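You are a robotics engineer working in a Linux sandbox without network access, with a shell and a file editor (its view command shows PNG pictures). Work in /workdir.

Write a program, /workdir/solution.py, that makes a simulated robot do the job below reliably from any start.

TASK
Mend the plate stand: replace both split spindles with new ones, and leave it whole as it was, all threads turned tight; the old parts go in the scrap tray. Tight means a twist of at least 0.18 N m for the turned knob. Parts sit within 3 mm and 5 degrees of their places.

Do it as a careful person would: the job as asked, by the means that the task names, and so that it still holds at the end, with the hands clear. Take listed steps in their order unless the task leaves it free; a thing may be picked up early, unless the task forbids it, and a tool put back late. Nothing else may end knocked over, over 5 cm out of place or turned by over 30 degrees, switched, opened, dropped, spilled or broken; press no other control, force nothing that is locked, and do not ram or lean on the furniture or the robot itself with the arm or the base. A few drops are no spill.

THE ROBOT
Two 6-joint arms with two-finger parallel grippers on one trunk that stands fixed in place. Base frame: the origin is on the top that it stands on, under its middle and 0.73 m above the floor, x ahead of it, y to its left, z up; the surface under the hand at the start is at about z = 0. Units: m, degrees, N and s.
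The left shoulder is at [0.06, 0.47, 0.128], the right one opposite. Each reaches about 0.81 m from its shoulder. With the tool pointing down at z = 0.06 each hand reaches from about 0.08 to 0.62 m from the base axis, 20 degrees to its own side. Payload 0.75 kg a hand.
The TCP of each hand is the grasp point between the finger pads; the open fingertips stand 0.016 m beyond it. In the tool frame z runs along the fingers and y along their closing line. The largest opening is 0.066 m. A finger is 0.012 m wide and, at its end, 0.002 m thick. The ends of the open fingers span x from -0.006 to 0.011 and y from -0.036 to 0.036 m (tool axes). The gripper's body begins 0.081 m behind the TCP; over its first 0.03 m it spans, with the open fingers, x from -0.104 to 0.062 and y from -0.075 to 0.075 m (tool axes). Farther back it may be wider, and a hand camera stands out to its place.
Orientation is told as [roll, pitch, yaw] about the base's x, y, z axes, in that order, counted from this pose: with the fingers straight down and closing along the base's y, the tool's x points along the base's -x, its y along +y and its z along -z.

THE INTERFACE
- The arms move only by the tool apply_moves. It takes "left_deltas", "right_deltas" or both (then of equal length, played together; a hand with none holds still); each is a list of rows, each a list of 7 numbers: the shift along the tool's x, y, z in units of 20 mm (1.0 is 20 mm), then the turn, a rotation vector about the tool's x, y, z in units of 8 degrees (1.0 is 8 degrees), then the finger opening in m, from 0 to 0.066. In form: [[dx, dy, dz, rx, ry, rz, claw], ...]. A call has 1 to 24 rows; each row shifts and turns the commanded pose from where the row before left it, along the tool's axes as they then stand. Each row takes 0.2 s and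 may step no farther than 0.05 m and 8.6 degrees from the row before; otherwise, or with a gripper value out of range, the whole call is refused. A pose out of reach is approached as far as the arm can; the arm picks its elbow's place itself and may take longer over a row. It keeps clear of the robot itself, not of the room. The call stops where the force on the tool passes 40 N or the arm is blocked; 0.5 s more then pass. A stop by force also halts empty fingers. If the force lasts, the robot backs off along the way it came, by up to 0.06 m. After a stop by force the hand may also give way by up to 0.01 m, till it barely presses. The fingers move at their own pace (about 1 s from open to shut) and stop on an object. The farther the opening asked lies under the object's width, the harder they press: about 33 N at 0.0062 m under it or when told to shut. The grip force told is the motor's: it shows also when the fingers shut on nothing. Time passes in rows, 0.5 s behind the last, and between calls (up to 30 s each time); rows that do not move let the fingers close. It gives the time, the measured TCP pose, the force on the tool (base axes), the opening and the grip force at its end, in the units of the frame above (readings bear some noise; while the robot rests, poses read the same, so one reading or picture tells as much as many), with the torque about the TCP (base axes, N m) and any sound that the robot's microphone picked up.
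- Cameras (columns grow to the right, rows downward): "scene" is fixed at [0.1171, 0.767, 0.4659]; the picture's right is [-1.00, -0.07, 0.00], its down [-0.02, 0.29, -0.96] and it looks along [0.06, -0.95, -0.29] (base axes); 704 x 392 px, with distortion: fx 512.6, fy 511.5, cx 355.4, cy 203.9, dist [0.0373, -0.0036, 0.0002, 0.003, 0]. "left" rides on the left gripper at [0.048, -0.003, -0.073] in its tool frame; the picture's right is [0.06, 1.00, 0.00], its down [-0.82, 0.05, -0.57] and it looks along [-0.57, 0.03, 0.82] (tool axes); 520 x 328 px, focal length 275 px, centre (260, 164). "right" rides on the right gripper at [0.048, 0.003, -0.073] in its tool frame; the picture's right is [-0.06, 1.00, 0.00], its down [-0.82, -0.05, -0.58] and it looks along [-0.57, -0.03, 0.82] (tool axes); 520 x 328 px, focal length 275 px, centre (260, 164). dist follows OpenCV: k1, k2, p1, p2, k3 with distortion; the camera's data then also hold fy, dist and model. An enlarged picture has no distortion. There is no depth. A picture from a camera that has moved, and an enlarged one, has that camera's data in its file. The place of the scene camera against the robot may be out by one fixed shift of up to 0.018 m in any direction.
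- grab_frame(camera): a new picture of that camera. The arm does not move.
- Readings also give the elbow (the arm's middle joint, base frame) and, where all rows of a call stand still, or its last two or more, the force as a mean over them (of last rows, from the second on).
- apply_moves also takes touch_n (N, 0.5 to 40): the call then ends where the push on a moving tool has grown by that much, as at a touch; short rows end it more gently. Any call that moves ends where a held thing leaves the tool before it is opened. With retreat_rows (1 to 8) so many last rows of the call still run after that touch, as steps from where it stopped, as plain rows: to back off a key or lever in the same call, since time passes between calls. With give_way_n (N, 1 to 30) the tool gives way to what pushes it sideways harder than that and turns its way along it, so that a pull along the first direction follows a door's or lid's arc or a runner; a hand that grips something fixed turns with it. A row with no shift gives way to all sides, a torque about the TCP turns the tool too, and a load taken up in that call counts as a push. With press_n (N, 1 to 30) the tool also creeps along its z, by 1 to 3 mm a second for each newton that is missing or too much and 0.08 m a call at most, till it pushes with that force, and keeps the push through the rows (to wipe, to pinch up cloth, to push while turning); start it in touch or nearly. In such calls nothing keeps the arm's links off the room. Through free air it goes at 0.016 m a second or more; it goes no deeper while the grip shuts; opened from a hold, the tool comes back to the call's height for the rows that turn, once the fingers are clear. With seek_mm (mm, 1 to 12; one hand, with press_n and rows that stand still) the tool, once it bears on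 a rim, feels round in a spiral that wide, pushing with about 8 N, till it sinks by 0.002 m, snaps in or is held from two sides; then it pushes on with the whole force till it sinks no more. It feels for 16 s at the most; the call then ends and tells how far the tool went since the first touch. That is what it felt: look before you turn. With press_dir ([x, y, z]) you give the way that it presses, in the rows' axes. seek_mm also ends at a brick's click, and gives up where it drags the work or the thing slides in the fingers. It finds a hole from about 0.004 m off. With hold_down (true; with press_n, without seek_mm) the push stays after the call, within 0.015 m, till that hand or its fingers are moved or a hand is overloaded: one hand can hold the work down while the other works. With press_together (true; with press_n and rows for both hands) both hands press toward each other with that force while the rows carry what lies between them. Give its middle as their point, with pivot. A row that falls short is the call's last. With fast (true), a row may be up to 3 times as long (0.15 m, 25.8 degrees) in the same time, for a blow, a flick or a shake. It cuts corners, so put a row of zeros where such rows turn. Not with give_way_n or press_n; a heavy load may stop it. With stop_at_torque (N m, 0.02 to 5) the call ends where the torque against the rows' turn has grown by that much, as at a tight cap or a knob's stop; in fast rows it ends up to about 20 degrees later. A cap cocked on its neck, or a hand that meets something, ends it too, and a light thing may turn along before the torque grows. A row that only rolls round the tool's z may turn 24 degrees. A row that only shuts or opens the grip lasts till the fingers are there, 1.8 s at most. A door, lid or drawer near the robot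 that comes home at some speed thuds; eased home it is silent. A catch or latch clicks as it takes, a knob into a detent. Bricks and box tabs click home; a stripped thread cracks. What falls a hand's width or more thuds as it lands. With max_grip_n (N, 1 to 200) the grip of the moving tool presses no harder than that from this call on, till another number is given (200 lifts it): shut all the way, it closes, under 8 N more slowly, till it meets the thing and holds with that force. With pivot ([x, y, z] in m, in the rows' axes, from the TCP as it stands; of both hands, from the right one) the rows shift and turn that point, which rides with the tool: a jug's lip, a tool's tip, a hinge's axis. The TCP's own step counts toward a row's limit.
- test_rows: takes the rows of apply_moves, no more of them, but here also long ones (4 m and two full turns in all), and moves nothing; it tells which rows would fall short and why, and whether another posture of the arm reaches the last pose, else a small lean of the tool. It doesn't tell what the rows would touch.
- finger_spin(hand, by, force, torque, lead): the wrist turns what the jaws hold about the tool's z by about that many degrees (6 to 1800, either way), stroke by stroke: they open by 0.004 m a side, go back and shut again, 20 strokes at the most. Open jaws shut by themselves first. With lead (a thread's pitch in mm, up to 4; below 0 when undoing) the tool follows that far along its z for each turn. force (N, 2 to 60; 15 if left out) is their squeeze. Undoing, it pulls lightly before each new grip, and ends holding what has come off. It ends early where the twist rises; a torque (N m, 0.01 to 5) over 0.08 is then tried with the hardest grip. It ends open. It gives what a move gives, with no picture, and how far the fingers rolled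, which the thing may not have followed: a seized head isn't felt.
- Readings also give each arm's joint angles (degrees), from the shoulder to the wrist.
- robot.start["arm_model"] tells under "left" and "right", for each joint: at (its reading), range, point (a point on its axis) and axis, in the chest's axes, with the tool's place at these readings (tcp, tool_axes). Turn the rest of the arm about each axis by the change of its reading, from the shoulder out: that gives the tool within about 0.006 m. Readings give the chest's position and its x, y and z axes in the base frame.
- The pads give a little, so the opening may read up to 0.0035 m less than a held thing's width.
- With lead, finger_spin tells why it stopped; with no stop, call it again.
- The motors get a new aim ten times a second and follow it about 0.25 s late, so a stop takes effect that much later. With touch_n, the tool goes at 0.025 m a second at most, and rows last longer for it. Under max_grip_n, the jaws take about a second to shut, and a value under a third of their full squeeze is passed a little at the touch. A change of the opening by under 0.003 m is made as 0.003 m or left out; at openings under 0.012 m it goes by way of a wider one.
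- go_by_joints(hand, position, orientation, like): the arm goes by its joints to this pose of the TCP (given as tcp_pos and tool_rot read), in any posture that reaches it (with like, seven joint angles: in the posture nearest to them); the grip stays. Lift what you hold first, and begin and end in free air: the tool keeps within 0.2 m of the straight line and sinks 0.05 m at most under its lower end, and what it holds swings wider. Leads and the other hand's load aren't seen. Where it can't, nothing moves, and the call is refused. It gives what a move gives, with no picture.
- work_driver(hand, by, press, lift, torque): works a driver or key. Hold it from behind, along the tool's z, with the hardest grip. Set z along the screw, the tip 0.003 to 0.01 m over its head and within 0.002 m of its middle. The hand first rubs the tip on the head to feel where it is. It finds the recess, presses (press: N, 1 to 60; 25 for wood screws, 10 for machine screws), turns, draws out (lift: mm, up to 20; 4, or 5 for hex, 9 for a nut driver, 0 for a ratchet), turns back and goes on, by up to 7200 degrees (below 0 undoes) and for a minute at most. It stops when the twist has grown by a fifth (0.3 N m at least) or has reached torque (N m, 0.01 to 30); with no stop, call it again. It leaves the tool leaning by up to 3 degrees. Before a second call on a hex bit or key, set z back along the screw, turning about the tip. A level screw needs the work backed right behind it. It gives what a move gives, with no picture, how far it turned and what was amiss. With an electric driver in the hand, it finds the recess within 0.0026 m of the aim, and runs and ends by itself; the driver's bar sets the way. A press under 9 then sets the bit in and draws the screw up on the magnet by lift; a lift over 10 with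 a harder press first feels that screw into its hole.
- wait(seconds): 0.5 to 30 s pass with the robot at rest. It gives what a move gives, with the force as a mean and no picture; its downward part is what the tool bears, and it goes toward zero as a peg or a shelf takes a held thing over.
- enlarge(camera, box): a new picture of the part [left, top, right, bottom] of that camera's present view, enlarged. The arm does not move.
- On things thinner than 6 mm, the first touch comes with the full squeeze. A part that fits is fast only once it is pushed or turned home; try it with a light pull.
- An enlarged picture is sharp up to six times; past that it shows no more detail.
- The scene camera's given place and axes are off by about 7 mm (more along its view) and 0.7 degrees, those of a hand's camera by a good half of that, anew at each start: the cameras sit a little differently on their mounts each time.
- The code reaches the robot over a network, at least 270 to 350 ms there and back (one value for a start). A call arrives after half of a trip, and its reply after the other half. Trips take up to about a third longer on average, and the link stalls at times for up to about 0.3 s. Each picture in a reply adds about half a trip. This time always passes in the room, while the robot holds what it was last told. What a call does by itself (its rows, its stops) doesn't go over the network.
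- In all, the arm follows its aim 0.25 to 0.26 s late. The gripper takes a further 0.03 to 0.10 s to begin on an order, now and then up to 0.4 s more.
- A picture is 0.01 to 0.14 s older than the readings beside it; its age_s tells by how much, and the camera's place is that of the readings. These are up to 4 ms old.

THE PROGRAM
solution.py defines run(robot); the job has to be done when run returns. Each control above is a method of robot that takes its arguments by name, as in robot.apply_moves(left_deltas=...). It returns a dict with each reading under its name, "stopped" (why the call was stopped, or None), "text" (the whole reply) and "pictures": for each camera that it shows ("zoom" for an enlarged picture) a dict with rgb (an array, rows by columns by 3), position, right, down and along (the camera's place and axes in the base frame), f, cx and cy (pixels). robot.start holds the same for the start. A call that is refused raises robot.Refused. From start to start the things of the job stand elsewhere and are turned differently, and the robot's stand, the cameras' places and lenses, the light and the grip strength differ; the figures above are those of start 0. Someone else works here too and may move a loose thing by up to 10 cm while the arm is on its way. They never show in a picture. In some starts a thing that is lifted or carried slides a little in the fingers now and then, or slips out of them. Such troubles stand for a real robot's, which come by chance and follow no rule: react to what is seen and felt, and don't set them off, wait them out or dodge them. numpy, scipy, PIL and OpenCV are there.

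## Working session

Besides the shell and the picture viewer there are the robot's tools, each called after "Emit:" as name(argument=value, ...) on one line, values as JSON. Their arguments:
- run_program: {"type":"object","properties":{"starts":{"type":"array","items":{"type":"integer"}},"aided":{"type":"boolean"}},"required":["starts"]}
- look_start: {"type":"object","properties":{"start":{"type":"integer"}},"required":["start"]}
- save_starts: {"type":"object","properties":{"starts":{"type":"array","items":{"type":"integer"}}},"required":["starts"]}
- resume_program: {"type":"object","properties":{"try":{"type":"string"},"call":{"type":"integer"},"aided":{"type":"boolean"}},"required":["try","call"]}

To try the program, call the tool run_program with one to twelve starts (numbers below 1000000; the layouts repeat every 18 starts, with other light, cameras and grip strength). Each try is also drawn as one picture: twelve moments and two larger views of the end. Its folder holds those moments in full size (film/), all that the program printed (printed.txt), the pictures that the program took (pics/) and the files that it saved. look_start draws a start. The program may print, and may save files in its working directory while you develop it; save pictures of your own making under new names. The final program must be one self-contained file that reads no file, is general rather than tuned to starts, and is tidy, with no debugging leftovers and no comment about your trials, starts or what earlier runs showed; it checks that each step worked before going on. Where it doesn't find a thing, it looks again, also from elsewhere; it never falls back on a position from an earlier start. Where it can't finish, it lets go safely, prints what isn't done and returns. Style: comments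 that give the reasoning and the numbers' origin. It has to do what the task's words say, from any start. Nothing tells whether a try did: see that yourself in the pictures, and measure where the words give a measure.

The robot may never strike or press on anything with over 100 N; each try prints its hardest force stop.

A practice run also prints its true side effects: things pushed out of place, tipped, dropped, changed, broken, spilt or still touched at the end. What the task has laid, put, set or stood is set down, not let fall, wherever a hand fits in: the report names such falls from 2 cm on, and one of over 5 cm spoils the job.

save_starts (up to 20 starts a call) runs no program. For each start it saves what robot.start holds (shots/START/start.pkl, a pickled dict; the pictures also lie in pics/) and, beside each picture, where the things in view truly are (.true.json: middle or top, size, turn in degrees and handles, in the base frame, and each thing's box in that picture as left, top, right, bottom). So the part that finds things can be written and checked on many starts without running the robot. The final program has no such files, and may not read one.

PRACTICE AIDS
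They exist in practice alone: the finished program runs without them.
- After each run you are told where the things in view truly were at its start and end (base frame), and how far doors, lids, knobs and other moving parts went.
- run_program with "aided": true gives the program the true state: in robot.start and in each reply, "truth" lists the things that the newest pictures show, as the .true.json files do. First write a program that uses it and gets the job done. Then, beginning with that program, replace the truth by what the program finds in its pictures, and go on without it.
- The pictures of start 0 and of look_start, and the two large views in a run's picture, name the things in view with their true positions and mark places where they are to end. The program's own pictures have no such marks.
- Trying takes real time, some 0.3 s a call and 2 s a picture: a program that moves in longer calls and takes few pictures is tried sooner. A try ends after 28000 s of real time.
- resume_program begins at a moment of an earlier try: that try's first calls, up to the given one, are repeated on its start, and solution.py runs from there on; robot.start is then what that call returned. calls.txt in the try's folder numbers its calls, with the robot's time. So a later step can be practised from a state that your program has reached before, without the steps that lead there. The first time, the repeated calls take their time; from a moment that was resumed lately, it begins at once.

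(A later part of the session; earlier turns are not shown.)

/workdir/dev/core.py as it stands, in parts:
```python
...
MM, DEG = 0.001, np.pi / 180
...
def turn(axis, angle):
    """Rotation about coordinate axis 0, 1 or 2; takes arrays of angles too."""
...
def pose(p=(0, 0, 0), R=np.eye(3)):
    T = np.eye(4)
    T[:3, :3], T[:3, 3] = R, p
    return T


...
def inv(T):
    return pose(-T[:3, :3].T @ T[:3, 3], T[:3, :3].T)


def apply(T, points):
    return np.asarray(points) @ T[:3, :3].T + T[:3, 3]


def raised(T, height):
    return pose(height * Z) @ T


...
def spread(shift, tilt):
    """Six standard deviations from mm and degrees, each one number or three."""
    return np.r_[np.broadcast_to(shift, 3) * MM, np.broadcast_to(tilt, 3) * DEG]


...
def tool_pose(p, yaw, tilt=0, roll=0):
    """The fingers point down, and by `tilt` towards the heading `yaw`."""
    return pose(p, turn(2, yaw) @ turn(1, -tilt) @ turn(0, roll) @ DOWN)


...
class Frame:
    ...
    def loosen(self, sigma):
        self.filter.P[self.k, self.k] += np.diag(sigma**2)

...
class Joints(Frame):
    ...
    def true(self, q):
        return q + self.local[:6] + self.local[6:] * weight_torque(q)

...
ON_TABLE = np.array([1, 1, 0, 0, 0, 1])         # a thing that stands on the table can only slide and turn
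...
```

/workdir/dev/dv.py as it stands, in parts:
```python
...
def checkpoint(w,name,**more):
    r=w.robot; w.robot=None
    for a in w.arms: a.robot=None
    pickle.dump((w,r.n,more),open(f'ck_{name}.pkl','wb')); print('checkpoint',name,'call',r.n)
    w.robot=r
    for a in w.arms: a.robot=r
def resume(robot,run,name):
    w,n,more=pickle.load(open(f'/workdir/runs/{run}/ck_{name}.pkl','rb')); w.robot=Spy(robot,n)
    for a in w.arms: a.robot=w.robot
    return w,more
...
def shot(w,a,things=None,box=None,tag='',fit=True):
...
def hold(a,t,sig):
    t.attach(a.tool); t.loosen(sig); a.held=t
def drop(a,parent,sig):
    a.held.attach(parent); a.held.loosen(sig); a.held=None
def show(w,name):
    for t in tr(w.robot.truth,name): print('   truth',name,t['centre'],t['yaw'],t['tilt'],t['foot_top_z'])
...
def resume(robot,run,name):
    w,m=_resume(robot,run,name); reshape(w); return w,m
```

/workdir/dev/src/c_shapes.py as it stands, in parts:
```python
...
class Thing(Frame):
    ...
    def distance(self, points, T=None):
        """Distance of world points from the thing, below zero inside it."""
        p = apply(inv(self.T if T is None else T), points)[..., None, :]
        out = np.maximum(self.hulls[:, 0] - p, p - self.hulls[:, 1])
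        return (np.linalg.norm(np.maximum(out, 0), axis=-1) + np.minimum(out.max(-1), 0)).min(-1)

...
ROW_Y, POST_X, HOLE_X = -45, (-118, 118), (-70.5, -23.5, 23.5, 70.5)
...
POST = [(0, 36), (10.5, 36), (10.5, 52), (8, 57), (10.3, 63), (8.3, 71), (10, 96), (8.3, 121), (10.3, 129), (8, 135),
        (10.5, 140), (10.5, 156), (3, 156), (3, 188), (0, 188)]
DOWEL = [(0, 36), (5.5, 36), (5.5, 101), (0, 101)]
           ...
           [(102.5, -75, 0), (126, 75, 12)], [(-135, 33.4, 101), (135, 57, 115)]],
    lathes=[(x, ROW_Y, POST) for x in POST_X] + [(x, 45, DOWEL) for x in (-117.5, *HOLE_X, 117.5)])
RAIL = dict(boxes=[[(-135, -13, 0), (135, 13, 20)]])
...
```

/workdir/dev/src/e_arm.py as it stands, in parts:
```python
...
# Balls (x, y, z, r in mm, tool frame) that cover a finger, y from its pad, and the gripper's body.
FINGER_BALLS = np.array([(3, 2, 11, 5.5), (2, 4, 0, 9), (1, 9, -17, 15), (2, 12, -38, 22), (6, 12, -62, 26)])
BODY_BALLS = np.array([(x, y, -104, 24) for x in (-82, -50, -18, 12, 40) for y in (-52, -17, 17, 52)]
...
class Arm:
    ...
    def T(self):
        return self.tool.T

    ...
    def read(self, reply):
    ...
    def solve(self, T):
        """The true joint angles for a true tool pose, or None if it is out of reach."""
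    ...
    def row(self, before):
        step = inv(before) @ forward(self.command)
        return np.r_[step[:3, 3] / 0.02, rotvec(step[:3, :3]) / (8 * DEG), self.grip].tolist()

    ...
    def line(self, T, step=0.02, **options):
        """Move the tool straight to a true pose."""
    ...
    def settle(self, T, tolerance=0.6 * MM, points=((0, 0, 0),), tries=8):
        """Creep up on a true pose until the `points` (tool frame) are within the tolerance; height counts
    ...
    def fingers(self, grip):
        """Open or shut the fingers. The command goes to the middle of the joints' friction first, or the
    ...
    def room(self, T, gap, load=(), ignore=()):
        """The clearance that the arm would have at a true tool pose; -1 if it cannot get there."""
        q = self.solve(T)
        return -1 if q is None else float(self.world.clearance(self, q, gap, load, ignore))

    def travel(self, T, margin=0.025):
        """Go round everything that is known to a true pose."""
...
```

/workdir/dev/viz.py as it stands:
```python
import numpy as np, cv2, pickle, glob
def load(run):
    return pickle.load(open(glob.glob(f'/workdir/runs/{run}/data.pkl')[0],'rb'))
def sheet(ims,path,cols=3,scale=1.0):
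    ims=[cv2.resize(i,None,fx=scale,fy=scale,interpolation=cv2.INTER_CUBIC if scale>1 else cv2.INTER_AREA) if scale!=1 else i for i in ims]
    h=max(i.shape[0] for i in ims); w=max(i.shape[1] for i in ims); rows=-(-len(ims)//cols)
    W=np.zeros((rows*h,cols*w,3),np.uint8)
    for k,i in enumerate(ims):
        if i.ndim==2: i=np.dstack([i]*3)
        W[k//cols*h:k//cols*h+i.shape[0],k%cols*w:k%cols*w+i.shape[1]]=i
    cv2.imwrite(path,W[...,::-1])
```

```bash
cd /workdir; cat dev/src/f_world.py dev/dv.py; cat solution.py
```

```text
# ---------------------------------------------------------------- the world

ON_TABLE = np.array([1, 1, 0, 0, 0, 1])         # a thing that stands on the table can only slide and turn


class World:
    """The robot, its cameras and the things."""

    def __init__(self, robot):
        self.robot, self.filter, self.rng = robot, Filter(), np.random.default_rng(0)
        self.arms = [Arm(self, name) for name in ("left", "right")]
        self.scene = Frame(self.filter, None, camera_pose(robot.start["pictures"]["scene"]), spread(10, 1))
        self.things = []
        self.stand, self.rail = self.add("plate stand", STAND), self.add("top rail", RAIL)
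        self.knobs = [self.add("knob", KNOB) for _ in POST_X]
        self.row = [self.add("spindle", SPINDLE) for _ in HOLE_X]
        self.block, self.tray = self.add("spindle block", BLOCK), self.add("scrap tray", TRAY)
        self.spares = [self.add("new spindle", SPINDLE) for _ in range(2)]
        self.leaflet = self.add("leaflet", LEAFLET)
        # The camera pole rises from the base's origin and leans back.
        self.pole = np.array([(0, 0, 0.01, 0.045)] + [(-0.35 * z, 0, z, 0.025) for z in np.arange(0.03, 0.7, 0.03)])

    def add(self, name, shape):
        self.things.append(Thing(self.filter, name, **shape))
        return self.things[-1]

    def read(self, reply):
        for arm in self.arms:
            arm.read(reply)

    def other(self, arm):
        return self.arms[1 - self.arms.index(arm)]

    def clearance(self, arm, q, gap, load=(), ignore=()):
        """The least room that the arm and its load have at each of the true joint angles `q`."""
        balls = arm.balls(q, gap, load)
        points, radii = balls[..., :3], balls[..., 3]
        room = points[..., 2].copy()
        low, high = points.reshape(-1, 3).min(0) - 0.1, points.reshape(-1, 3).max(0) + 0.1
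        for thing in self.things:
            if thing.known and thing is not arm.held and thing not in ignore:
                corners = apply(thing.T, thing.corners())
                near = ((points > corners.min(0) - 0.1) & (points < corners.max(0) + 0.1)).all(-1)
                room[near] = np.minimum(room[near], thing.distance(points[near]))
        other = self.other(arm)
        obstacles = np.vstack([self.pole, other.balls(other.q_true, other.gap) + [0, 0, 0, 0.015]])
        obstacles = obstacles[((obstacles[:, :3] > low) & (obstacles[:, :3] < high)).all(1)]
        if len(obstacles):
            gaps = np.linalg.norm(points[..., None, :] - obstacles[:, :3], axis=-1) - obstacles[:, 3]
            room = np.minimum(room, gaps.min(-1))
        return (room - radii).min(-1)

    def view(self, arm=None, box=None, picture=None):
        """A picture from an arm's camera or the scene camera, enlarged if a box is given."""
        name = arm.name if arm else "scene"
        if picture is None and box is None:
            picture = self.robot.grab_frame(camera=name)["pictures"][name]
        elif picture is None:
            picture = self.robot.enlarge(camera=name, box=[int(b) for b in box])["pictures"]["zoom"]
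        view = View(picture, arm.camera if arm else self.scene)
        view.balls = np.vstack([self.pole] + [a.balls(a.q_true, a.gap) for a in self.arms if a is not arm])
        if arm:
            view.mask_fingers(arm.T, arm.gap)
        return view

    def fit(self, view, things):
        return fit_edges(view, [t for t in things if t.known],
                         [t for t in self.things if t.known and t is not self.leaflet], self.rng)

    def vantage(self, arm, points, distance, elevation, azimuth=None):
        """A free tool pose from which the arm's camera sees the points, within the given ranges of
        distance (m), elevation and azimuth (degrees; the camera's bearing from the points). Or None."""
        target, options, other = np.mean(points, 0), [], self.other(arm)
        solids = [t for t in self.things if t.known and t is not arm.held]
        view = View(dict(rgb=np.zeros((328, 520, 3), np.uint8), f=275, cx=260, cy=164), arm.camera)
        view.mask_fingers(arm.T, arm.grip)
        view.balls = np.vstack([self.pole, other.balls(other.q_true, other.gap)])
        for _ in range(500):
            up, around = (self.rng.uniform(*r) * DEG for r in (elevation, azimuth or (-180, 180)))
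            # The target goes 17 degrees above the picture's middle, where the fingers leave most free.
            R = turn(2, around) @ turn(1, -up - np.pi / 2) @ turn(2, self.rng.normal(np.pi / 2, 0.5)) @ turn(0, -17 * DEG)
            camera = pose(target + turn(2, around) @ turn(1, -up) @ X * self.rng.uniform(*distance), R)
            T = camera @ inv(arm.camera.local)
            q = arm.solve(T)
            if q is not None and self.clearance(arm, q, arm.grip, arm.load()) > 0.03 and q[1] > -20 * DEG:
                view.T = camera
                options.append((view.visible(points, solids).mean() - 0.05 * np.linalg.norm(q - arm.q_true), T))
                if len(options) == 25:
                    break
        return max(options, key=lambda o: o[0])[1] if options else None
"""dev-only helpers"""
from core import *
import pickle,time,glob
np.set_printoptions(precision=2,suppress=True,linewidth=170)
from viz import sheet
def draw(v,u,sc=2,col=(0,255,0),im=None):
    if im is None:
        im=cv2.resize(v.rgb,None,fx=sc,fy=sc,interpolation=cv2.INTER_CUBIC)
        m=cv2.resize(v.mask,None,fx=sc,fy=sc,interpolation=cv2.INTER_NEAREST); c,_=cv2.findContours(m,cv2.RETR_LIST,cv2.CHAIN_APPROX_SIMPLE); cv2.drawContours(im,c,-1,(0,0,255),1)
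    for x in u: cv2.circle(im,tuple(np.round(((x+.5)*sc-.5)*4).astype(int).tolist()),3,col,-1,cv2.LINE_AA,2)
    return im
class Fake:
    def __init__(s,st): s.start=st
def tr(truth,name): return [t for t in truth if t['name']==name and 'centre' in t]
def from_truth(w,truth):
    """start guesses from the truth"""
    def T(t): return flat(*t['centre'][:2],t['yaw']*DEG)
    for name,th in(('plate stand',w.stand),('spindle block',w.block),('scrap tray',w.tray),('plate stand leaflet',w.leaflet)):
        if tr(truth,name) and not th.known:
            t=tr(truth,name)[0]; th.put(None,T(t),spread(1,.5)*ON_TABLE)
            if th is w.stand:
                w.rail.put(th,pose((0,ROW_Y*MM,RAIL_Z*MM)),spread(.3,.1))
                for k,x in zip(w.knobs,POST_X): k.put(th,pose(np.array([x,ROW_Y,KNOB_Z])*MM),spread(.3,.2))
                for k,x in zip(w.row,HOLE_X): k.put(th,pose(np.array([x,ROW_Y,SEAT_Z])*MM),spread(.3,.2))
            if th is w.block:
                for k,y in zip(w.spares,(-26,26)): k.put(th,pose(np.array([0,y,8])*MM),spread(.5,(1,1,0)))
import os,re
class Spy:
    """logs the calls, counts them"""
    def __init__(s,robot,n=0): s.r=robot; s.n=n; s.start=robot.start; s.Refused=robot.Refused; s.loud=False; s.truth=None; s.pics=[]
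    def __getattr__(s,name):
        if name.startswith('__'): raise AttributeError(name)
        f=getattr(s.r,name)
        def g(**k):
            s.n+=1; r=f(**k)
            if r.get('truth'): s.truth=r['truth']
            extra=[l for l in r['text'].split('\n') if l and not any(l.startswith(x) for x in('stops so far','time_s','left_','right_','chest','left joints','right joints'))]
            if name not in('grab_frame','enlarge'):
                h=k.get('hand') or('left' if 'left_deltas' in k else 'right')
                if s.loud or r.get('stopped') or extra:
                    o={a:b for a,b in k.items() if 'deltas' not in a and a!='hand'}
                    print(f"   #{s.n} {r.get('time_s')} {name} {h} {o or ''}",r.get(h+'_tcp_pos'),r.get(h+'_tool_rot'),'F',r.get(h+'_ft_force'),r.get(h+'_ft_torque'),'gap',r.get(h+'_finger_gap'),r.get(h+'_grip_force'),r.get('stopped') or '',extra or '',flush=True)
            return r
        return g
def checkpoint(w,name,**more):
    r=w.robot; w.robot=None
    for a in w.arms: a.robot=None
    pickle.dump((w,r.n,more),open(f'ck_{name}.pkl','wb')); print('checkpoint',name,'call',r.n)
    w.robot=r
    for a in w.arms: a.robot=r
def resume(robot,run,name):
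    w,n,more=pickle.load(open(f'/workdir/runs/{run}/ck_{name}.pkl','rb')); w.robot=Spy(robot,n)
    for a in w.arms: a.robot=w.robot
    return w,more
SHOTS=[]
def shot(w,a,things=None,box=None,tag='',fit=True):
    v=w.view(a,box); th=things or [t for t in w.things if t is not w.leaflet and t.known]
    T0=inv(w.stand.T)@v.T; P=np.array([0,-.045,.1])
    if fit:
        r=w.fit(v,th); T1=inv(w.stand.T)@v.T
        print(f'#{w.robot.n} pic',tag,a.name if a else 'scene','shift',(apply(inv(T0),P)-apply(inv(T1),P))*1000,'sur %.1f'%getattr(v,'surprise',0),' '.join(f'{t.name[:7]}:{n}/{s:.2f}' for t,(n,s) in r.items() if n>15 and (s<.7 or t is w.stand or t.parent is not w.stand)),flush=True)
    im=draw(v,v.edges(th,[t for t in w.things if t.known and t is not w.leaflet])[1],sc=2 if a else 1.5); cv2.putText(im,f'{w.robot.n} {tag}',(5,20),0,.7,(255,255,0),2)
    cv2.imwrite(f'o{w.robot.n:03d}.jpg',im[...,::-1])
    pickle.dump(dict(rgb=v.rgb,f=v.f,centre=v.centre,T=v.T,things=[(t.name,t.T) for t in w.things],tool=a.T if a else None,gap=a.gap if a else None),open(f'v{w.robot.n:03d}.pkl','wb'))
    return v
def lookat(cam,target,yaw,off=18):
    d=unit(np.array(target)-cam); x=-np.array([np.cos(yaw),np.sin(yaw),0]); y=unit(np.cross(d,x)); x=np.cross(y,d)
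    R=np.column_stack([x,y,d])@turn(1,(35-off)*DEG)
    return pose(cam-R@[0.048,0,-0.073],R)
def zoombox(w,a,pts,pad=12):
    v=View(dict(rgb=np.zeros((328,520,3),np.uint8),f=274.9,cx=260,cy=164),a.camera); u=v.pixels(pts); lo,hi=u.min(0)-pad,u.max(0)+pad
    return [*np.clip(lo,0,[520,328]),*np.clip(hi,0,[520,328])]
def begin(robot):
    w=World(Spy(robot)); st=robot.start; from_truth(w,st['truth'])
    for a in w.arms: print('mount',calibrate_camera(w.view(a,picture=st['pictures'][a.name]),a.tool,a.gap))
    return w
def err(a,T): 
    D=inv(T)@a.T; return (a.T[:3,3]-T[:3,3])*1000,rotvec(T[:3,:3].T@a.T[:3,:3])/DEG
def roll(a,deg,step=22,rise=0,**k):
    n=int(np.ceil(abs(deg)/step)); rows=[[0,0,-rise/.02/n,0,0,deg/n/8,a.grip]]*n
    a.call('apply_moves',**{a.name+'_deltas':rows},**k); a.command=inverse(forward(a.command)@pose((0,0,-rise),turn(2,deg*DEG))); a.aim=a.q
    if a.lost: a.anchor()
def hold(a,t,sig):
    t.attach(a.tool); t.loosen(sig); a.held=t
def drop(a,parent,sig):
    a.held.attach(parent); a.held.loosen(sig); a.held=None
def show(w,name):
    for t in tr(w.robot.truth,name): print('   truth',name,t['centre'],t['yaw'],t['tilt'],t['foot_top_z'])
def rect(path,idx,xy=(0,0),z=(-3,38),r=18,s=14,prof=None):
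    d=pickle.load(open(path,'rb')); T=d['things'][idx][1]@pose(np.array([*xy,0])*MM); C=d['T']; e=apply(inv(T),C[:3,3]); u=unit(np.cross(Z,e))
    rr,zz=np.meshgrid(np.arange(-r,r,1/s),np.arange(z[1],z[0],-1/s)); P=apply(inv(C)@T,(rr[...,None]*u+zz[...,None]*Z)*MM); m=(P[...,:2]/P[...,2:]*d['f']+d['centre']).astype(np.float32)
    im=cv2.remap(d['rgb'],m[...,0],m[...,1],cv2.INTER_CUBIC); im=np.clip(255*(im/255.)**.7,0,255).astype(np.uint8)
    print('elev',np.degrees(np.arctan2(e[2]-np.mean(z)*MM,np.hypot(*e[:2]))),'dist',np.linalg.norm(e))
    for k in range(int(np.ceil(z[0]/5))*5,z[1],5):
        y=int((z[1]-k)*s); cv2.line(im,(0,y),(12,y),(255,0,0),1); cv2.putText(im,str(k),(14,y+4),0,.4,(255,0,0))
    for k in range(-15,16,5):
        x=int((k+r)*s); cv2.line(im,(x,0),(x,10),(255,0,0),1)
    if prof is not None:
        for sg in(-1,1): cv2.polylines(im,[np.array([[(sg*a+r)*s,(z[1]-b)*s] for a,b in prof]).round().astype(np.int32)],False,(0,255,0),1)
    return im
def reshape(w):
    for t in w.things:
        sh={'plate stand':STAND,'top rail':RAIL,'knob':KNOB,'spindle':SPINDLE,'new spindle':SPINDLE,'spindle block':BLOCK,'scrap tray':TRAY,'leaflet':LEAFLET}[t.name]
        n=Thing(Filter(),t.name,**sh)
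        for k in('boxes','lathes','hulls','lo','hi'): setattr(t,k,getattr(n,k))
_resume=resume
def resume(robot,run,name):
    w,m=_resume(robot,run,name); reshape(w); return w,m
import sys; sys.path.insert(0,'/workdir/dev')
from dv import *
def run(robot):
    w,_=resume(robot,'016_start0','e'); L,R=w.arms; r=w.rail
    for a in w.arms: a.joints.loosen(np.r_[np.ones(6)*.3*DEG,np.zeros(6)])
    w.stand.loosen(spread(2,1)*ON_TABLE); w.tray.loosen(spread(2,1)*ON_TABLE); r.loosen(spread(1,1))
    for k in w.knobs: k.put(None,flat(*k.p[:2],0),spread(2,0)*ON_TABLE)
    shot(w,None); shot(w,R)
    goal=flat(.21,-.03,heading(r.T[:3,0])); T=lambda dz:raised(goal,dz)@inv(r.local)
    R.travel(T(.04)); shot(w,R); R.line(T(.004),step=.01); w.robot.loud=True; R.line(T(-.003),step=.003,touching=True); print(r.p*1000); R.fingers(.04); w.robot.loud=False
    drop(R,None,spread(1,1)); r.put(None,flat(*r.p[:2],heading(r.T[:3,0])),spread(2,1)*ON_TABLE); R.line(raised(R.T,.06)); shot(w,R); show(w,'top rail')
    checkpoint(w,'f')
    for n,i in enumerate((2,0)):
        s=w.row[i]; best=None
        for _ in range(1500):
            t=w.rng.uniform(25,50)*w.rng.choice([-1,1])*DEG; G=tool_pose(apply(s.T,[0,0,.128]),w.rng.uniform(-np.pi,np.pi),t)@pose((-.002,0,-.006))
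            c=min(R.room(G,.03,ignore=[s]),R.room(raised(G,.03),.013,ignore=[s]))
            if c<.008: continue
            g=inv(G)@s.T
            for _ in range(12):
                e=w.rng.choice([-1,1]); inc=7*DEG; Rm=turn(2,e*np.pi/2)@turn(1,np.pi/2-inc)@turn(2,w.rng.uniform(-np.pi,np.pi))
                P=w.tray.T@pose(((-.015,.015)[n],-e*.082,.011),Rm); c2=R.room(P@inv(g),.025,ignore=[s])
                sc=min(c,.02)+min(c2,.012)*2-.01*abs(t)
                if c2>.002 and(best is None or sc>best[0]): best=(sc,G,P,c,c2,t/DEG)
        _,G,P,*info=best; print(info,R.solve(G)/DEG,R.solve(P@inv(inv(G)@s.T))/DEG); g=inv(G)@s.T
        R.fingers(.035); R.travel(s.T@inv(g)@pose((0,0,-.06))); shot(w,R,tag='split'); R.line(s.T@inv(g)@pose((0,0,-.03))); shot(w,R); R.line(s.T@inv(g),step=.008); print(R.settle(s.T@inv(g),.001)); 
        w.robot.loud=True; R.fingers(.004); hold(R,s,spread(1,1.5)); R.line(raised(R.T,.03),step=.005); w.robot.loud=False; w.stand.loosen(spread(1,.5)*ON_TABLE); shot(w,R,tag='pulled'); show(w,'split spindle')
        R.travel(raised(P,.05)@inv(s.local)); shot(w,R,tag='tray'); show(w,'split spindle'); R.line(P@inv(s.local),step=.008); shot(w,R,tag='down'); show(w,'split spindle'); R.fingers(.025); drop(R,None,spread(5,5))
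        R.line(raised(R.T,.05)); s.known=False; shot(w,R); show(w,'split spindle')
    R.travel(tool_pose((.22,-.40,.28),0))
    checkpoint(w,'g')
```

View /workdir/start0/pics/000_scene.png

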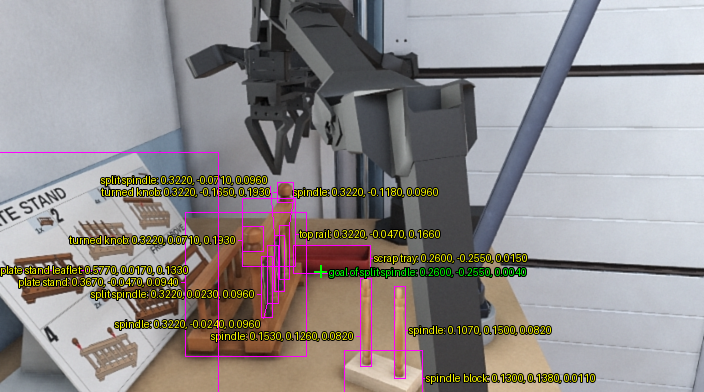

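```bash
cd /workdir; ls runs | tail -8; ls runs/017_start0 | head -30; cat runs/017_start0/printed.txt | tail -30; cat dev/build.py dev/viz.py; python3 -c "
import json
for t in json.load(open('shots/0/pics/000_scene.true.json')) if True else []: print(t)
" | cut -c1-420 | head -40
```

```text
010_start41
011_start0
012_start0
013_start0
014_start0
015_start0
016_start0
017_start0
calls.txt
ck_f.pkl
film
film.png
o183.jpg
o184.jpg
o186.jpg
o191.jpg
pics
printed.txt
solution.py
v183.pkl
v184.pkl
v186.pkl
v191.pkl
#183 pic  scene shift [ 0.23 -0.43  0.82] sur 3.7 plate s:284/0.76 knob:17/0.81 spindle:44/0.84 scrap t:150/0.82 new spi:49/0.85 new spi:49/0.86
#184 pic  right shift [0.73 2.06 0.18] sur 1.1 plate s:140/0.84 top rai:155/0.87
#186 pic  right shift [-1.58  0.38 -0.73] sur 3.2 plate s:25/0.86 top rai:156/0.86 spindle:19/0.85
   #188 364.7 apply_moves right  [0.2089, -0.0278, 0.0145] [-0.7, -2.1, 91.9] F [1.1, -1.7, 14.4] [-0.46, 0.39, 0.13] gap 0.0252 32.4  
[208.67 -28.53   3.11]
   #189 366.0 apply_moves right  [0.2127, -0.0279, 0.015] [-1.1, -2.3, 91.8] F [-0.3, -1.7, -0.6] [0.08, -0.08, 0.1] gap 0.0403 0.0  
#191 pic  right shift [-0.89  0.04 -0.7 ] sur 3.0 plate s:42/0.86 top rai:140/0.87 spindle:39/0.81
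   truth top rail [0.211, -0.03, 0.01] -91.0 0 [0.0, 0.02]
checkpoint f call 191
Traceback (most recent call last):
  File "solution.py", line 25, in run
    _,G,P,*info=best; print(info,R.solve(G)/DEG,R.solve(P@inv(inv(G)@s.T))/DEG); g=inv(G)@s.T
    ^^^^^^^^^^^
TypeError: cannot unpack non-iterable NoneType object
import glob,sys
def core(): return ''.join(open(f).read() for f in sorted(glob.glob('/workdir/dev/src/*.py')))
if __name__=='__main__':
    open('/workdir/dev/core.py','w').write(core())
import numpy as np, cv2, pickle, glob
def load(run):
    return pickle.load(open(glob.glob(f'/workdir/runs/{run}/data.pkl')[0],'rb'))
def sheet(ims,path,cols=3,scale=1.0):
    ims=[cv2.resize(i,None,fx=scale,fy=scale,interpolation=cv2.INTER_CUBIC if scale>1 else cv2.INTER_AREA) if scale!=1 else i for i in ims]
    h=max(i.shape[0] for i in ims); w=max(i.shape[1] for i in ims); rows=-(-len(ims)//cols)
    W=np.zeros((rows*h,cols*w,3),np.uint8)
    for k,i in enumerate(ims):
        if i.ndim==2: i=np.dstack([i]*3)
        W[k//cols*h:k//cols*h+i.shape[0],k%cols*w:k%cols*w+i.shape[1]]=i
    cv2.imwrite(path,W[...,::-1])
time_s
things
```

```bash
cd /workdir; python3 - <<'E'
import re
p='dev/src/c_shapes.py'; s=open(p).read()
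s=s.replace('''        out = np.maximum(self.hulls[:, 0] - p, p - self.hulls[:, 1])
        return''','''        out, n = np.maximum(self.hulls[:, 0] - p, p - self.hulls[:, 1]), len(self.boxes)
        low, high = self.hulls[n:, 0, :2], self.hulls[n:, 1, :2]        # turned parts count as cylinders
        out[..., n:, 0] = np.linalg.norm(p[..., :2] - (low + high) / 2, axis=-1) - (high - low)[:, 0] / 2
        out[..., n:, 1] = -1
        return''')
s=s.replace('''        (10.5, 140), (10.5, 156), (3, 156), (3, 188), (0, 188)]''','''        (10.5, 140), (10.5, 156), (0, 156)]
STUD = [(0, 156), (3, 156), (3, 188), (0, 188)]''')
s=s.replace('''    lathes=[(x, ROW_Y, POST) for x in POST_X] + [(x, 45, DOWEL)''','''    lathes=[(x, ROW_Y, part) for x in POST_X for part in (POST, STUD)]
    + [(x, 45, DOWEL)''')
open(p,'w').write(s)
p='dev/src/e_arm.py'; s=open(p).read()
s=s.replace('''FINGER_BALLS = np.array([(3, 2, 11, 5.5), (2, 4, 0, 9), (1, 9, -17, 15), (2, 12, -38, 22), (6, 12, -62, 26)])''',
'''FINGER_BALLS = np.array([(1, 2, 13, 3.5), (6, 2, 13, 3.5), (-2, 4, 3, 5.5), (7, 4, 3, 5.5), (-5, 7, -9, 7.5), (8, 7, -9, 7.5),
                         (-7, 11, -23, 10), (9, 11, -23, 10), (-8, 14, -42, 16), (14, 14, -42, 16), (6, 12, -62, 26)])''')
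open(p,'w').write(s)
E
python3 dev/build.py
cat > solution.py <<'E'
import sys; sys.path.insert(0,'/workdir/dev')
from dv import *
def run(robot):
    w,_=resume(robot,'017_start0','f'); L,R=w.arms; r=w.rail
    for n,i in enumerate((2,0)):
        s=w.row[i]; best=None; t0=time.time()
        for _ in range(800):
            t=w.rng.uniform(15,55)*w.rng.choice([-1,1])*DEG; G=tool_pose(apply(s.T,[0,0,.128]),w.rng.uniform(-np.pi,np.pi),t)@pose((-.002,0,-.004))
            c=min(R.room(G,.028,ignore=[s]),R.room(raised(G,.03),.013,ignore=[s]))
            if c<.005: continue
            g=inv(G)@s.T
            for _ in range(12):
                e=w.rng.choice([-1,1]); inc=w.rng.uniform(4,14)*DEG; Rm=turn(2,e*np.pi/2)@turn(1,np.pi/2-inc)@turn(2,w.rng.uniform(-np.pi,np.pi))
                P=w.tray.T@pose(((-.015,.015)[n],-e*.078,.010),Rm); c2=R.room(P@inv(g),.025,ignore=[s])
                sc=min(c,.015)+min(c2,.015)-.02*inc
                if c2>.002 and(best is None or sc>best[0]): best=(sc,G,P,c,c2,t/DEG,inc/DEG)
        _,G,P,*info=best; print(time.time()-t0,info,R.solve(G)/DEG,R.solve(P@inv(inv(G)@s.T))/DEG); g=inv(G)@s.T
        R.fingers(.028); R.travel(s.T@inv(g)@pose((0,0,-.06))); shot(w,R,tag='split'); R.line(s.T@inv(g)@pose((0,0,-.03))); shot(w,R); R.line(s.T@inv(g),step=.008); print(R.settle(s.T@inv(g),.001)); 
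        w.robot.loud=True; R.fingers(.004); hold(R,s,spread(1,1.5)); R.line(raised(R.T,.03),step=.005); w.robot.loud=False; w.stand.loosen(spread(1,.5)*ON_TABLE); shot(w,R,tag='pulled'); show(w,'split spindle')
        R.travel(raised(P,.05)@inv(s.local)); shot(w,R,tag='tray'); show(w,'split spindle'); R.line(P@inv(s.local),step=.008); shot(w,R,tag='down'); show(w,'split spindle'); R.fingers(.025); drop(R,None,spread(5,5))
        R.line(raised(R.T,.05)); s.known=False; shot(w,R); show(w,'split spindle')
    R.travel(tool_pose((.22,-.40,.28),0))
    checkpoint(w,'g')
E
```

```text
(no output)
```

Emit:
resume_program(try="017_start0", call=191, aided=true)

```text
start 0: the program crashed; ended at 373 s after 1 calls; force stops 0; side effects: none; picture: runs/018_start0/film.png
truly, at the start (base frame, m): plate stand middle [0.367, -0.047, 0.094], turned -90.0 degrees; top rail middle [0.322, -0.047, 0.166], turned -90.0 degrees; spindle middle [0.107, 0.15, 0.082], turned -118.0 degrees; spindle middle [0.322, -0.024, 0.096], turned -90.0 degrees; spindle middle [0.153, 0.126, 0.082], turned -18.0 degrees; spindle middle [0.322, -0.118, 0.096], turned -90.0 degrees; turned knob middle [0.322, 0.071, 0.193], turned -90.0 degrees; turned knob middle [0.322, -0.165, 0.193], turned -90.0 degrees; split spindle middle [0.322, 0.023, 0.096], turned -90.0 degrees; split spindle middle [0.322, -0.071, 0.096], turned -90.0 degrees; scrap tray top [0.26, -0.255, 0.004], turned -90.0 degrees; spindle block middle [0.13, 0.138, 0.011], turned -118.0 degrees; scrap tray middle [0.26, -0.255, 0.015], turned -90.0 degrees; plate stand leaflet middle [0.577, 0.017, 0.133], turned -93.0 degrees
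truly, at the end (base frame, m): plate stand middle [0.369, -0.051, 0.094], turned -92.0 degrees; top rail middle [0.211, -0.03, 0.01], turned -91.0 degrees; spindle middle [0.107, 0.15, 0.082], turned -118.0 degrees; spindle middle [0.325, -0.027, 0.096], turned -92.0 degrees; spindle middle [0.153, 0.126, 0.082], turned -18.0 degrees; spindle middle [0.322, -0.12, 0.096], turned -92.0 degrees; turned knob middle [0.241, 0.246, 0.017], turned 12.0 degrees; turned knob middle [0.139, -0.252, 0.017], turned 126.0 degrees; split spindle middle [0.326, 0.02, 0.096], turned -92.0 degrees; split spindle middle [0.323, -0.074, 0.096], turned -92.0 degrees; spindle block middle [0.13, 0.138, 0.011], turned -118.0 degrees; scrap tray middle [0.263, -0.256, 0.015], turned -90.0 degrees; plate stand leaflet middle [0.577, 0.017, 0.133], turned -93.0 degrees
3.7819573879241943 [0.008222253187564093, 0.005507792024127258, np.float64(48.88922248271024), 12.42079273692894] [ 74.41  18.47  94.33 -53.94  68.39 102.54] [ 74.82  -5.03 143.87 -45.16  41.83 -71.46]
Traceback (most recent call last):
  File "solution.py", line 18, in run
    R.fingers(.028); R.travel(s.T@inv(g)@pose((0,0,-.06))); shot(w,R,tag='split'); R.line(s.T@inv(g)@pose((0,0,-.03))); shot(w,R); R.line(s.T@inv(g),step=.008); print(R.settle(s.T@inv(g),.001));
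                     ~~~~~~~~^^^^^^^^^^^^^^^^^^^^^^^^^^^^^
  File "/workdir/dev/core.py", line 823, in travel
    raise Trouble(f"the {self.name} hand cannot reach that place")
core.Trouble: the right hand cannot reach that place
```

```bash
cd /workdir; python3 - <<'E'
s=open('solution.py').read()
s=s.replace("R.travel(s.T@inv(g)@pose((0,0,-.06)))","R.travel(raised(s.T@inv(g),.06))").replace("R.line(s.T@inv(g)@pose((0,0,-.03)))","R.line(raised(s.T@inv(g),.035))").replace("range(800)","range(2000)")
open('solution.py','w').write(s)
E
```

```text
(no output)
```

Emit:
resume_program(try="017_start0", call=191, aided=true)

```text
start 0: the program ran to its end; ended at 483 s after 41 calls; force stops 0; side effects: none; picture: runs/019_start0/film.png
truly, at the start (base frame, m): plate stand middle [0.367, -0.047, 0.094], turned -90.0 degrees; top rail middle [0.322, -0.047, 0.166], turned -90.0 degrees; spindle middle [0.107, 0.15, 0.082], turned -118.0 degrees; spindle middle [0.322, -0.024, 0.096], turned -90.0 degrees; spindle middle [0.153, 0.126, 0.082], turned -18.0 degrees; spindle middle [0.322, -0.118, 0.096], turned -90.0 degrees; turned knob middle [0.322, 0.071, 0.193], turned -90.0 degrees; turned knob middle [0.322, -0.165, 0.193], turned -90.0 degrees; split spindle middle [0.322, 0.023, 0.096], turned -90.0 degrees; split spindle middle [0.322, -0.071, 0.096], turned -90.0 degrees; scrap tray top [0.26, -0.255, 0.004], turned -90.0 degrees; spindle block middle [0.13, 0.138, 0.011], turned -118.0 degrees; scrap tray middle [0.26, -0.255, 0.015], turned -90.0 degrees; plate stand leaflet middle [0.577, 0.017, 0.133], turned -93.0 degrees
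truly, at the end (base frame, m): plate stand middle [0.369, -0.051, 0.094], turned -92.0 degrees; top rail middle [0.211, -0.03, 0.01], turned -91.0 degrees; spindle middle [0.107, 0.15, 0.082], turned -118.0 degrees; spindle middle [0.325, -0.027, 0.096], turned -92.0 degrees; spindle middle [0.153, 0.126, 0.082], turned -18.0 degrees; spindle middle [0.322, -0.12, 0.096], turned -92.0 degrees; turned knob middle [0.241, 0.246, 0.017], turned 12.0 degrees; turned knob middle [0.139, -0.252, 0.017], turned 126.0 degrees; split spindle middle [0.26, -0.269, 0.011], turned -87.0 degrees; split spindle middle [0.272, -0.24, 0.011], turned 91.0 degrees; scrap tray top [0.263, -0.256, 0.004], turned -90.0 degrees; scrap tray middle [0.263, -0.256, 0.015], turned -90.0 degrees; spindle block middle [0.13, 0.138, 0.011], turned -118.0 degrees
0.051, 0.199]
#203 pic tray right shift [ 0.05 -1.48 -0.54] sur 4.1 plate s:19/0.76 top rai:44/0.80 knob:33/0.52 spindle:52/0.64 scrap t:96/0.65
   truth split spindle [0.326, 0.02, 0.096] -92.0 0 [0.022, 0.17]
   truth split spindle [0.275, -0.242, 0.074] 91.0 80 [0.054, 0.093]
#205 pic down right shift [ 0.41 -2.58  1.3 ] sur 3.5 top rai:23/0.74 knob:28/0.60 spindle:52/0.80 scrap t:97/0.66
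   truth split spindle [0.326, 0.02, 0.096] -92.0 0 [0.022, 0.17]
   truth split spindle [0.273, -0.241, 0.02] 90.0 81 [0.001, 0.04]
#208 pic  right shift [ 0.19 -0.45  0.17] sur 1.3 top rai:44/0.81 knob:51/0.56 scrap t:115/0.64
   truth split spindle [0.326, 0.02, 0.096] -92.0 0 [0.022, 0.17]
   truth split spindle [0.272, -0.24, 0.011] 91.0 90 [0.004, 0.017]
5.042884826660156 [0.013689514626406819, 0.004409274653854024, np.float64(-20.29960652078545), 12.524263789148876] [ 58.88  27.35  68.31   7.06  65.27 157.79] [  25.76   37.98   88.94   20.3   106.73 -154.03]
#213 pic split right shift [-1.07 -2.61 -0.47] sur 4.5 plate s:429/0.79 top rai:68/0.82 spindle:39/0.85 scrap t:115/0.69 new spi:26/0.86
#215 pic  right shift [0.3  0.1  0.71] sur 2.7 plate s:418/0.79 top rai:71/0.83 spindle:35/0.85 scrap t:52/0.70 new spi:18/0.85
0.0008029567650711311
   #218 441.2 apply_moves right  [0.3237, 0.0193, 0.1515] [1.9, 20.4, -97.5] F [-1.0, -1.9, -0.2] [0.07, -0.11, -0.03] gap 0.0115 28.1  
   #219 443.5 apply_moves right  [0.3241, 0.0194, 0.1802] [1.9, 20.2, -97.6] F [0.7, -0.2, -4.2] [0.1, -0.05, 0.06] gap 0.0115 27.2  
#220 pic pulled right shift [-0.02 -0.5   0.53] sur 2.2 plate s:355/0.79 top rai:55/0.86 spindle:59/0.73 spindle:32/0.83 scrap t:33/0.66
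   truth split spindle [0.326, 0.02, 0.125] -91.0 0 [0.051, 0.199]
   truth split spindle [0.272, -0.24, 0.011] 91.0 90 [0.004, 0.017]
#225 pic tray right shift [1.39 2.19 0.08] sur 3.8 top rai:51/0.84 spindle:55/0.81 scrap t:199/0.68
   truth split spindle [0.259, -0.271, 0.078] -165.0 76 [0.053, 0.103]
   truth split spindle [0.272, -0.24, 0.011] 91.0 90 [0.004, 0.017]
#227 pic down right shift [1.75 0.72 1.16] sur 3.4 spindle:54/0.75 scrap t:250/0.74
   truth split spindle [0.258, -0.27, 0.027] -163.0 76 [0.002, 0.052]
   truth split spindle [0.272, -0.24, 0.011] 91.0 90 [0.004, 0.017]
#230 pic  right shift [ 0.01  1.33 -0.55] sur 3.5 top rai:53/0.84 scrap t:203/0.70
   truth split spindle [0.26, -0.269, 0.011] -87.0 90 [0.003, 0.018]
   truth split spindle [0.272, -0.24, 0.011] 91.0 90 [0.004, 0.017]
checkpoint g call 232
```

```bash
cd /workdir; head -24 runs/019_start0/printed.txt; python3 -c "
import sys,glob,cv2; sys.path.insert(0,'dev')
from viz import sheet
f=sorted(glob.glob('runs/019_start0/o*.jpg')); print(f)
sheet([cv2.imread(x)[...,::-1] for x in f],'pics/s.jpg',cols=3,scale=.6)"
```

```text
9.01154351234436 [0.010108491711507258, 0.0056801785098609114, np.float64(53.85809391123152), 12.15470997642324] [ 75.12  15.17 102.28 -62.73  60.99 104.83] [ 70.87  -6.6  143.65 -37.92  38.58 -79.92]
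#194 pic split right shift [1.52 0.06 1.87] sur 3.4 plate s:79/0.83
#196 pic  right shift [-0.42 -1.15  1.38] sur 3.4 plate s:199/0.80
0.0005984422799069604
   #198 390.5 apply_moves right  [0.3193, -0.074, 0.1517] [-4.5, -53.9, 7.8] F [-0.5, -1.3, 0.0] [0.24, 0.08, 0.08] gap 0.0115 23.3  
   #199 392.8 apply_moves right  [0.3189, -0.0742, 0.1808] [-4.8, -54.0, 8.1] F [0.7, 0.8, -4.8] [0.14, -0.07, 0.07] gap 0.0118 23.9  
#200 pic pulled right shift [ 0.06 -0.04  1.27] sur 2.1 plate s:202/0.81 spindle:53/0.81
   truth split spindle [0.326, 0.02, 0.096] -92.0 0 [0.022, 0.17]
   truth split spindle [0.323, -0.075, 0.125] -92.0 0 [0.051, 0.199]
#203 pic tray right shift [ 0.05 -1.48 -0.54] sur 4.1 plate s:19/0.76 top rai:44/0.80 knob:33/0.52 spindle:52/0.64 scrap t:96/0.65
   truth split spindle [0.326, 0.02, 0.096] -92.0 0 [0.022, 0.17]
   truth split spindle [0.275, -0.242, 0.074] 91.0 80 [0.054, 0.093]
#205 pic down right shift [ 0.41 -2.58  1.3 ] sur 3.5 top rai:23/0.74 knob:28/0.60 spindle:52/0.80 scrap t:97/0.66
   truth split spindle [0.326, 0.02, 0.096] -92.0 0 [0.022, 0.17]
   truth split spindle [0.273, -0.241, 0.02] 90.0 81 [0.001, 0.04]
#208 pic  right shift [ 0.19 -0.45  0.17] sur 1.3 top rai:44/0.81 knob:51/0.56 scrap t:115/0.64
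   truth split spindle [0.326, 0.02, 0.096] -92.0 0 [0.022, 0.17]
   truth split spindle [0.272, -0.24, 0.011] 91.0 90 [0.004, 0.017]
5.042884826660156 [0.013689514626406819, 0.004409274653854024, np.float64(-20.29960652078545), 12.524263789148876] [ 58.88  27.35  68.31   7.06  65.27 157.79] [  25.76   37.98   88.94   20.3   106.73 -154.03]
#213 pic split right shift [-1.07 -2.61 -0.47] sur 4.5 plate s:429/0.79 top rai:68/0.82 spindle:39/0.85 scrap t:115/0.69 new spi:26/0.86
#215 pic  right shift [0.3  0.1  0.71] sur 2.7 plate s:418/0.79 top rai:71/0.83 spindle:35/0.85 scrap t:52/0.70 new spi:18/0.85
0.0008029567650711311
   #218 441.2 apply_moves right  [0.3237, 0.0193, 0.1515] [1.9, 20.4, -97.5] F [-1.0, -1.9, -0.2] [0.07, -0.11, -0.03] gap 0.0115 28.1  
   #219 443.5 apply_moves right  [0.3241, 0.0194, 0.1802] [1.9, 20.2, -97.6] F [0.7, -0.2, -4.2] [0.1, -0.05, 0.06] gap 0.0115 27.2  
['runs/019_start0/o194.jpg', 'runs/019_start0/o196.jpg', 'runs/019_start0/o200.jpg', 'runs/019_start0/o203.jpg', 'runs/019_start0/o205.jpg', 'runs/019_start0/o208.jpg', 'runs/019_start0/o213.jpg', 'runs/019_start0/o215.jpg', 'runs/019_start0/o220.jpg', 'runs/019_start0/o225.jpg', 'runs/019_start0/o227.jpg', 'runs/019_start0/o230.jpg']
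```

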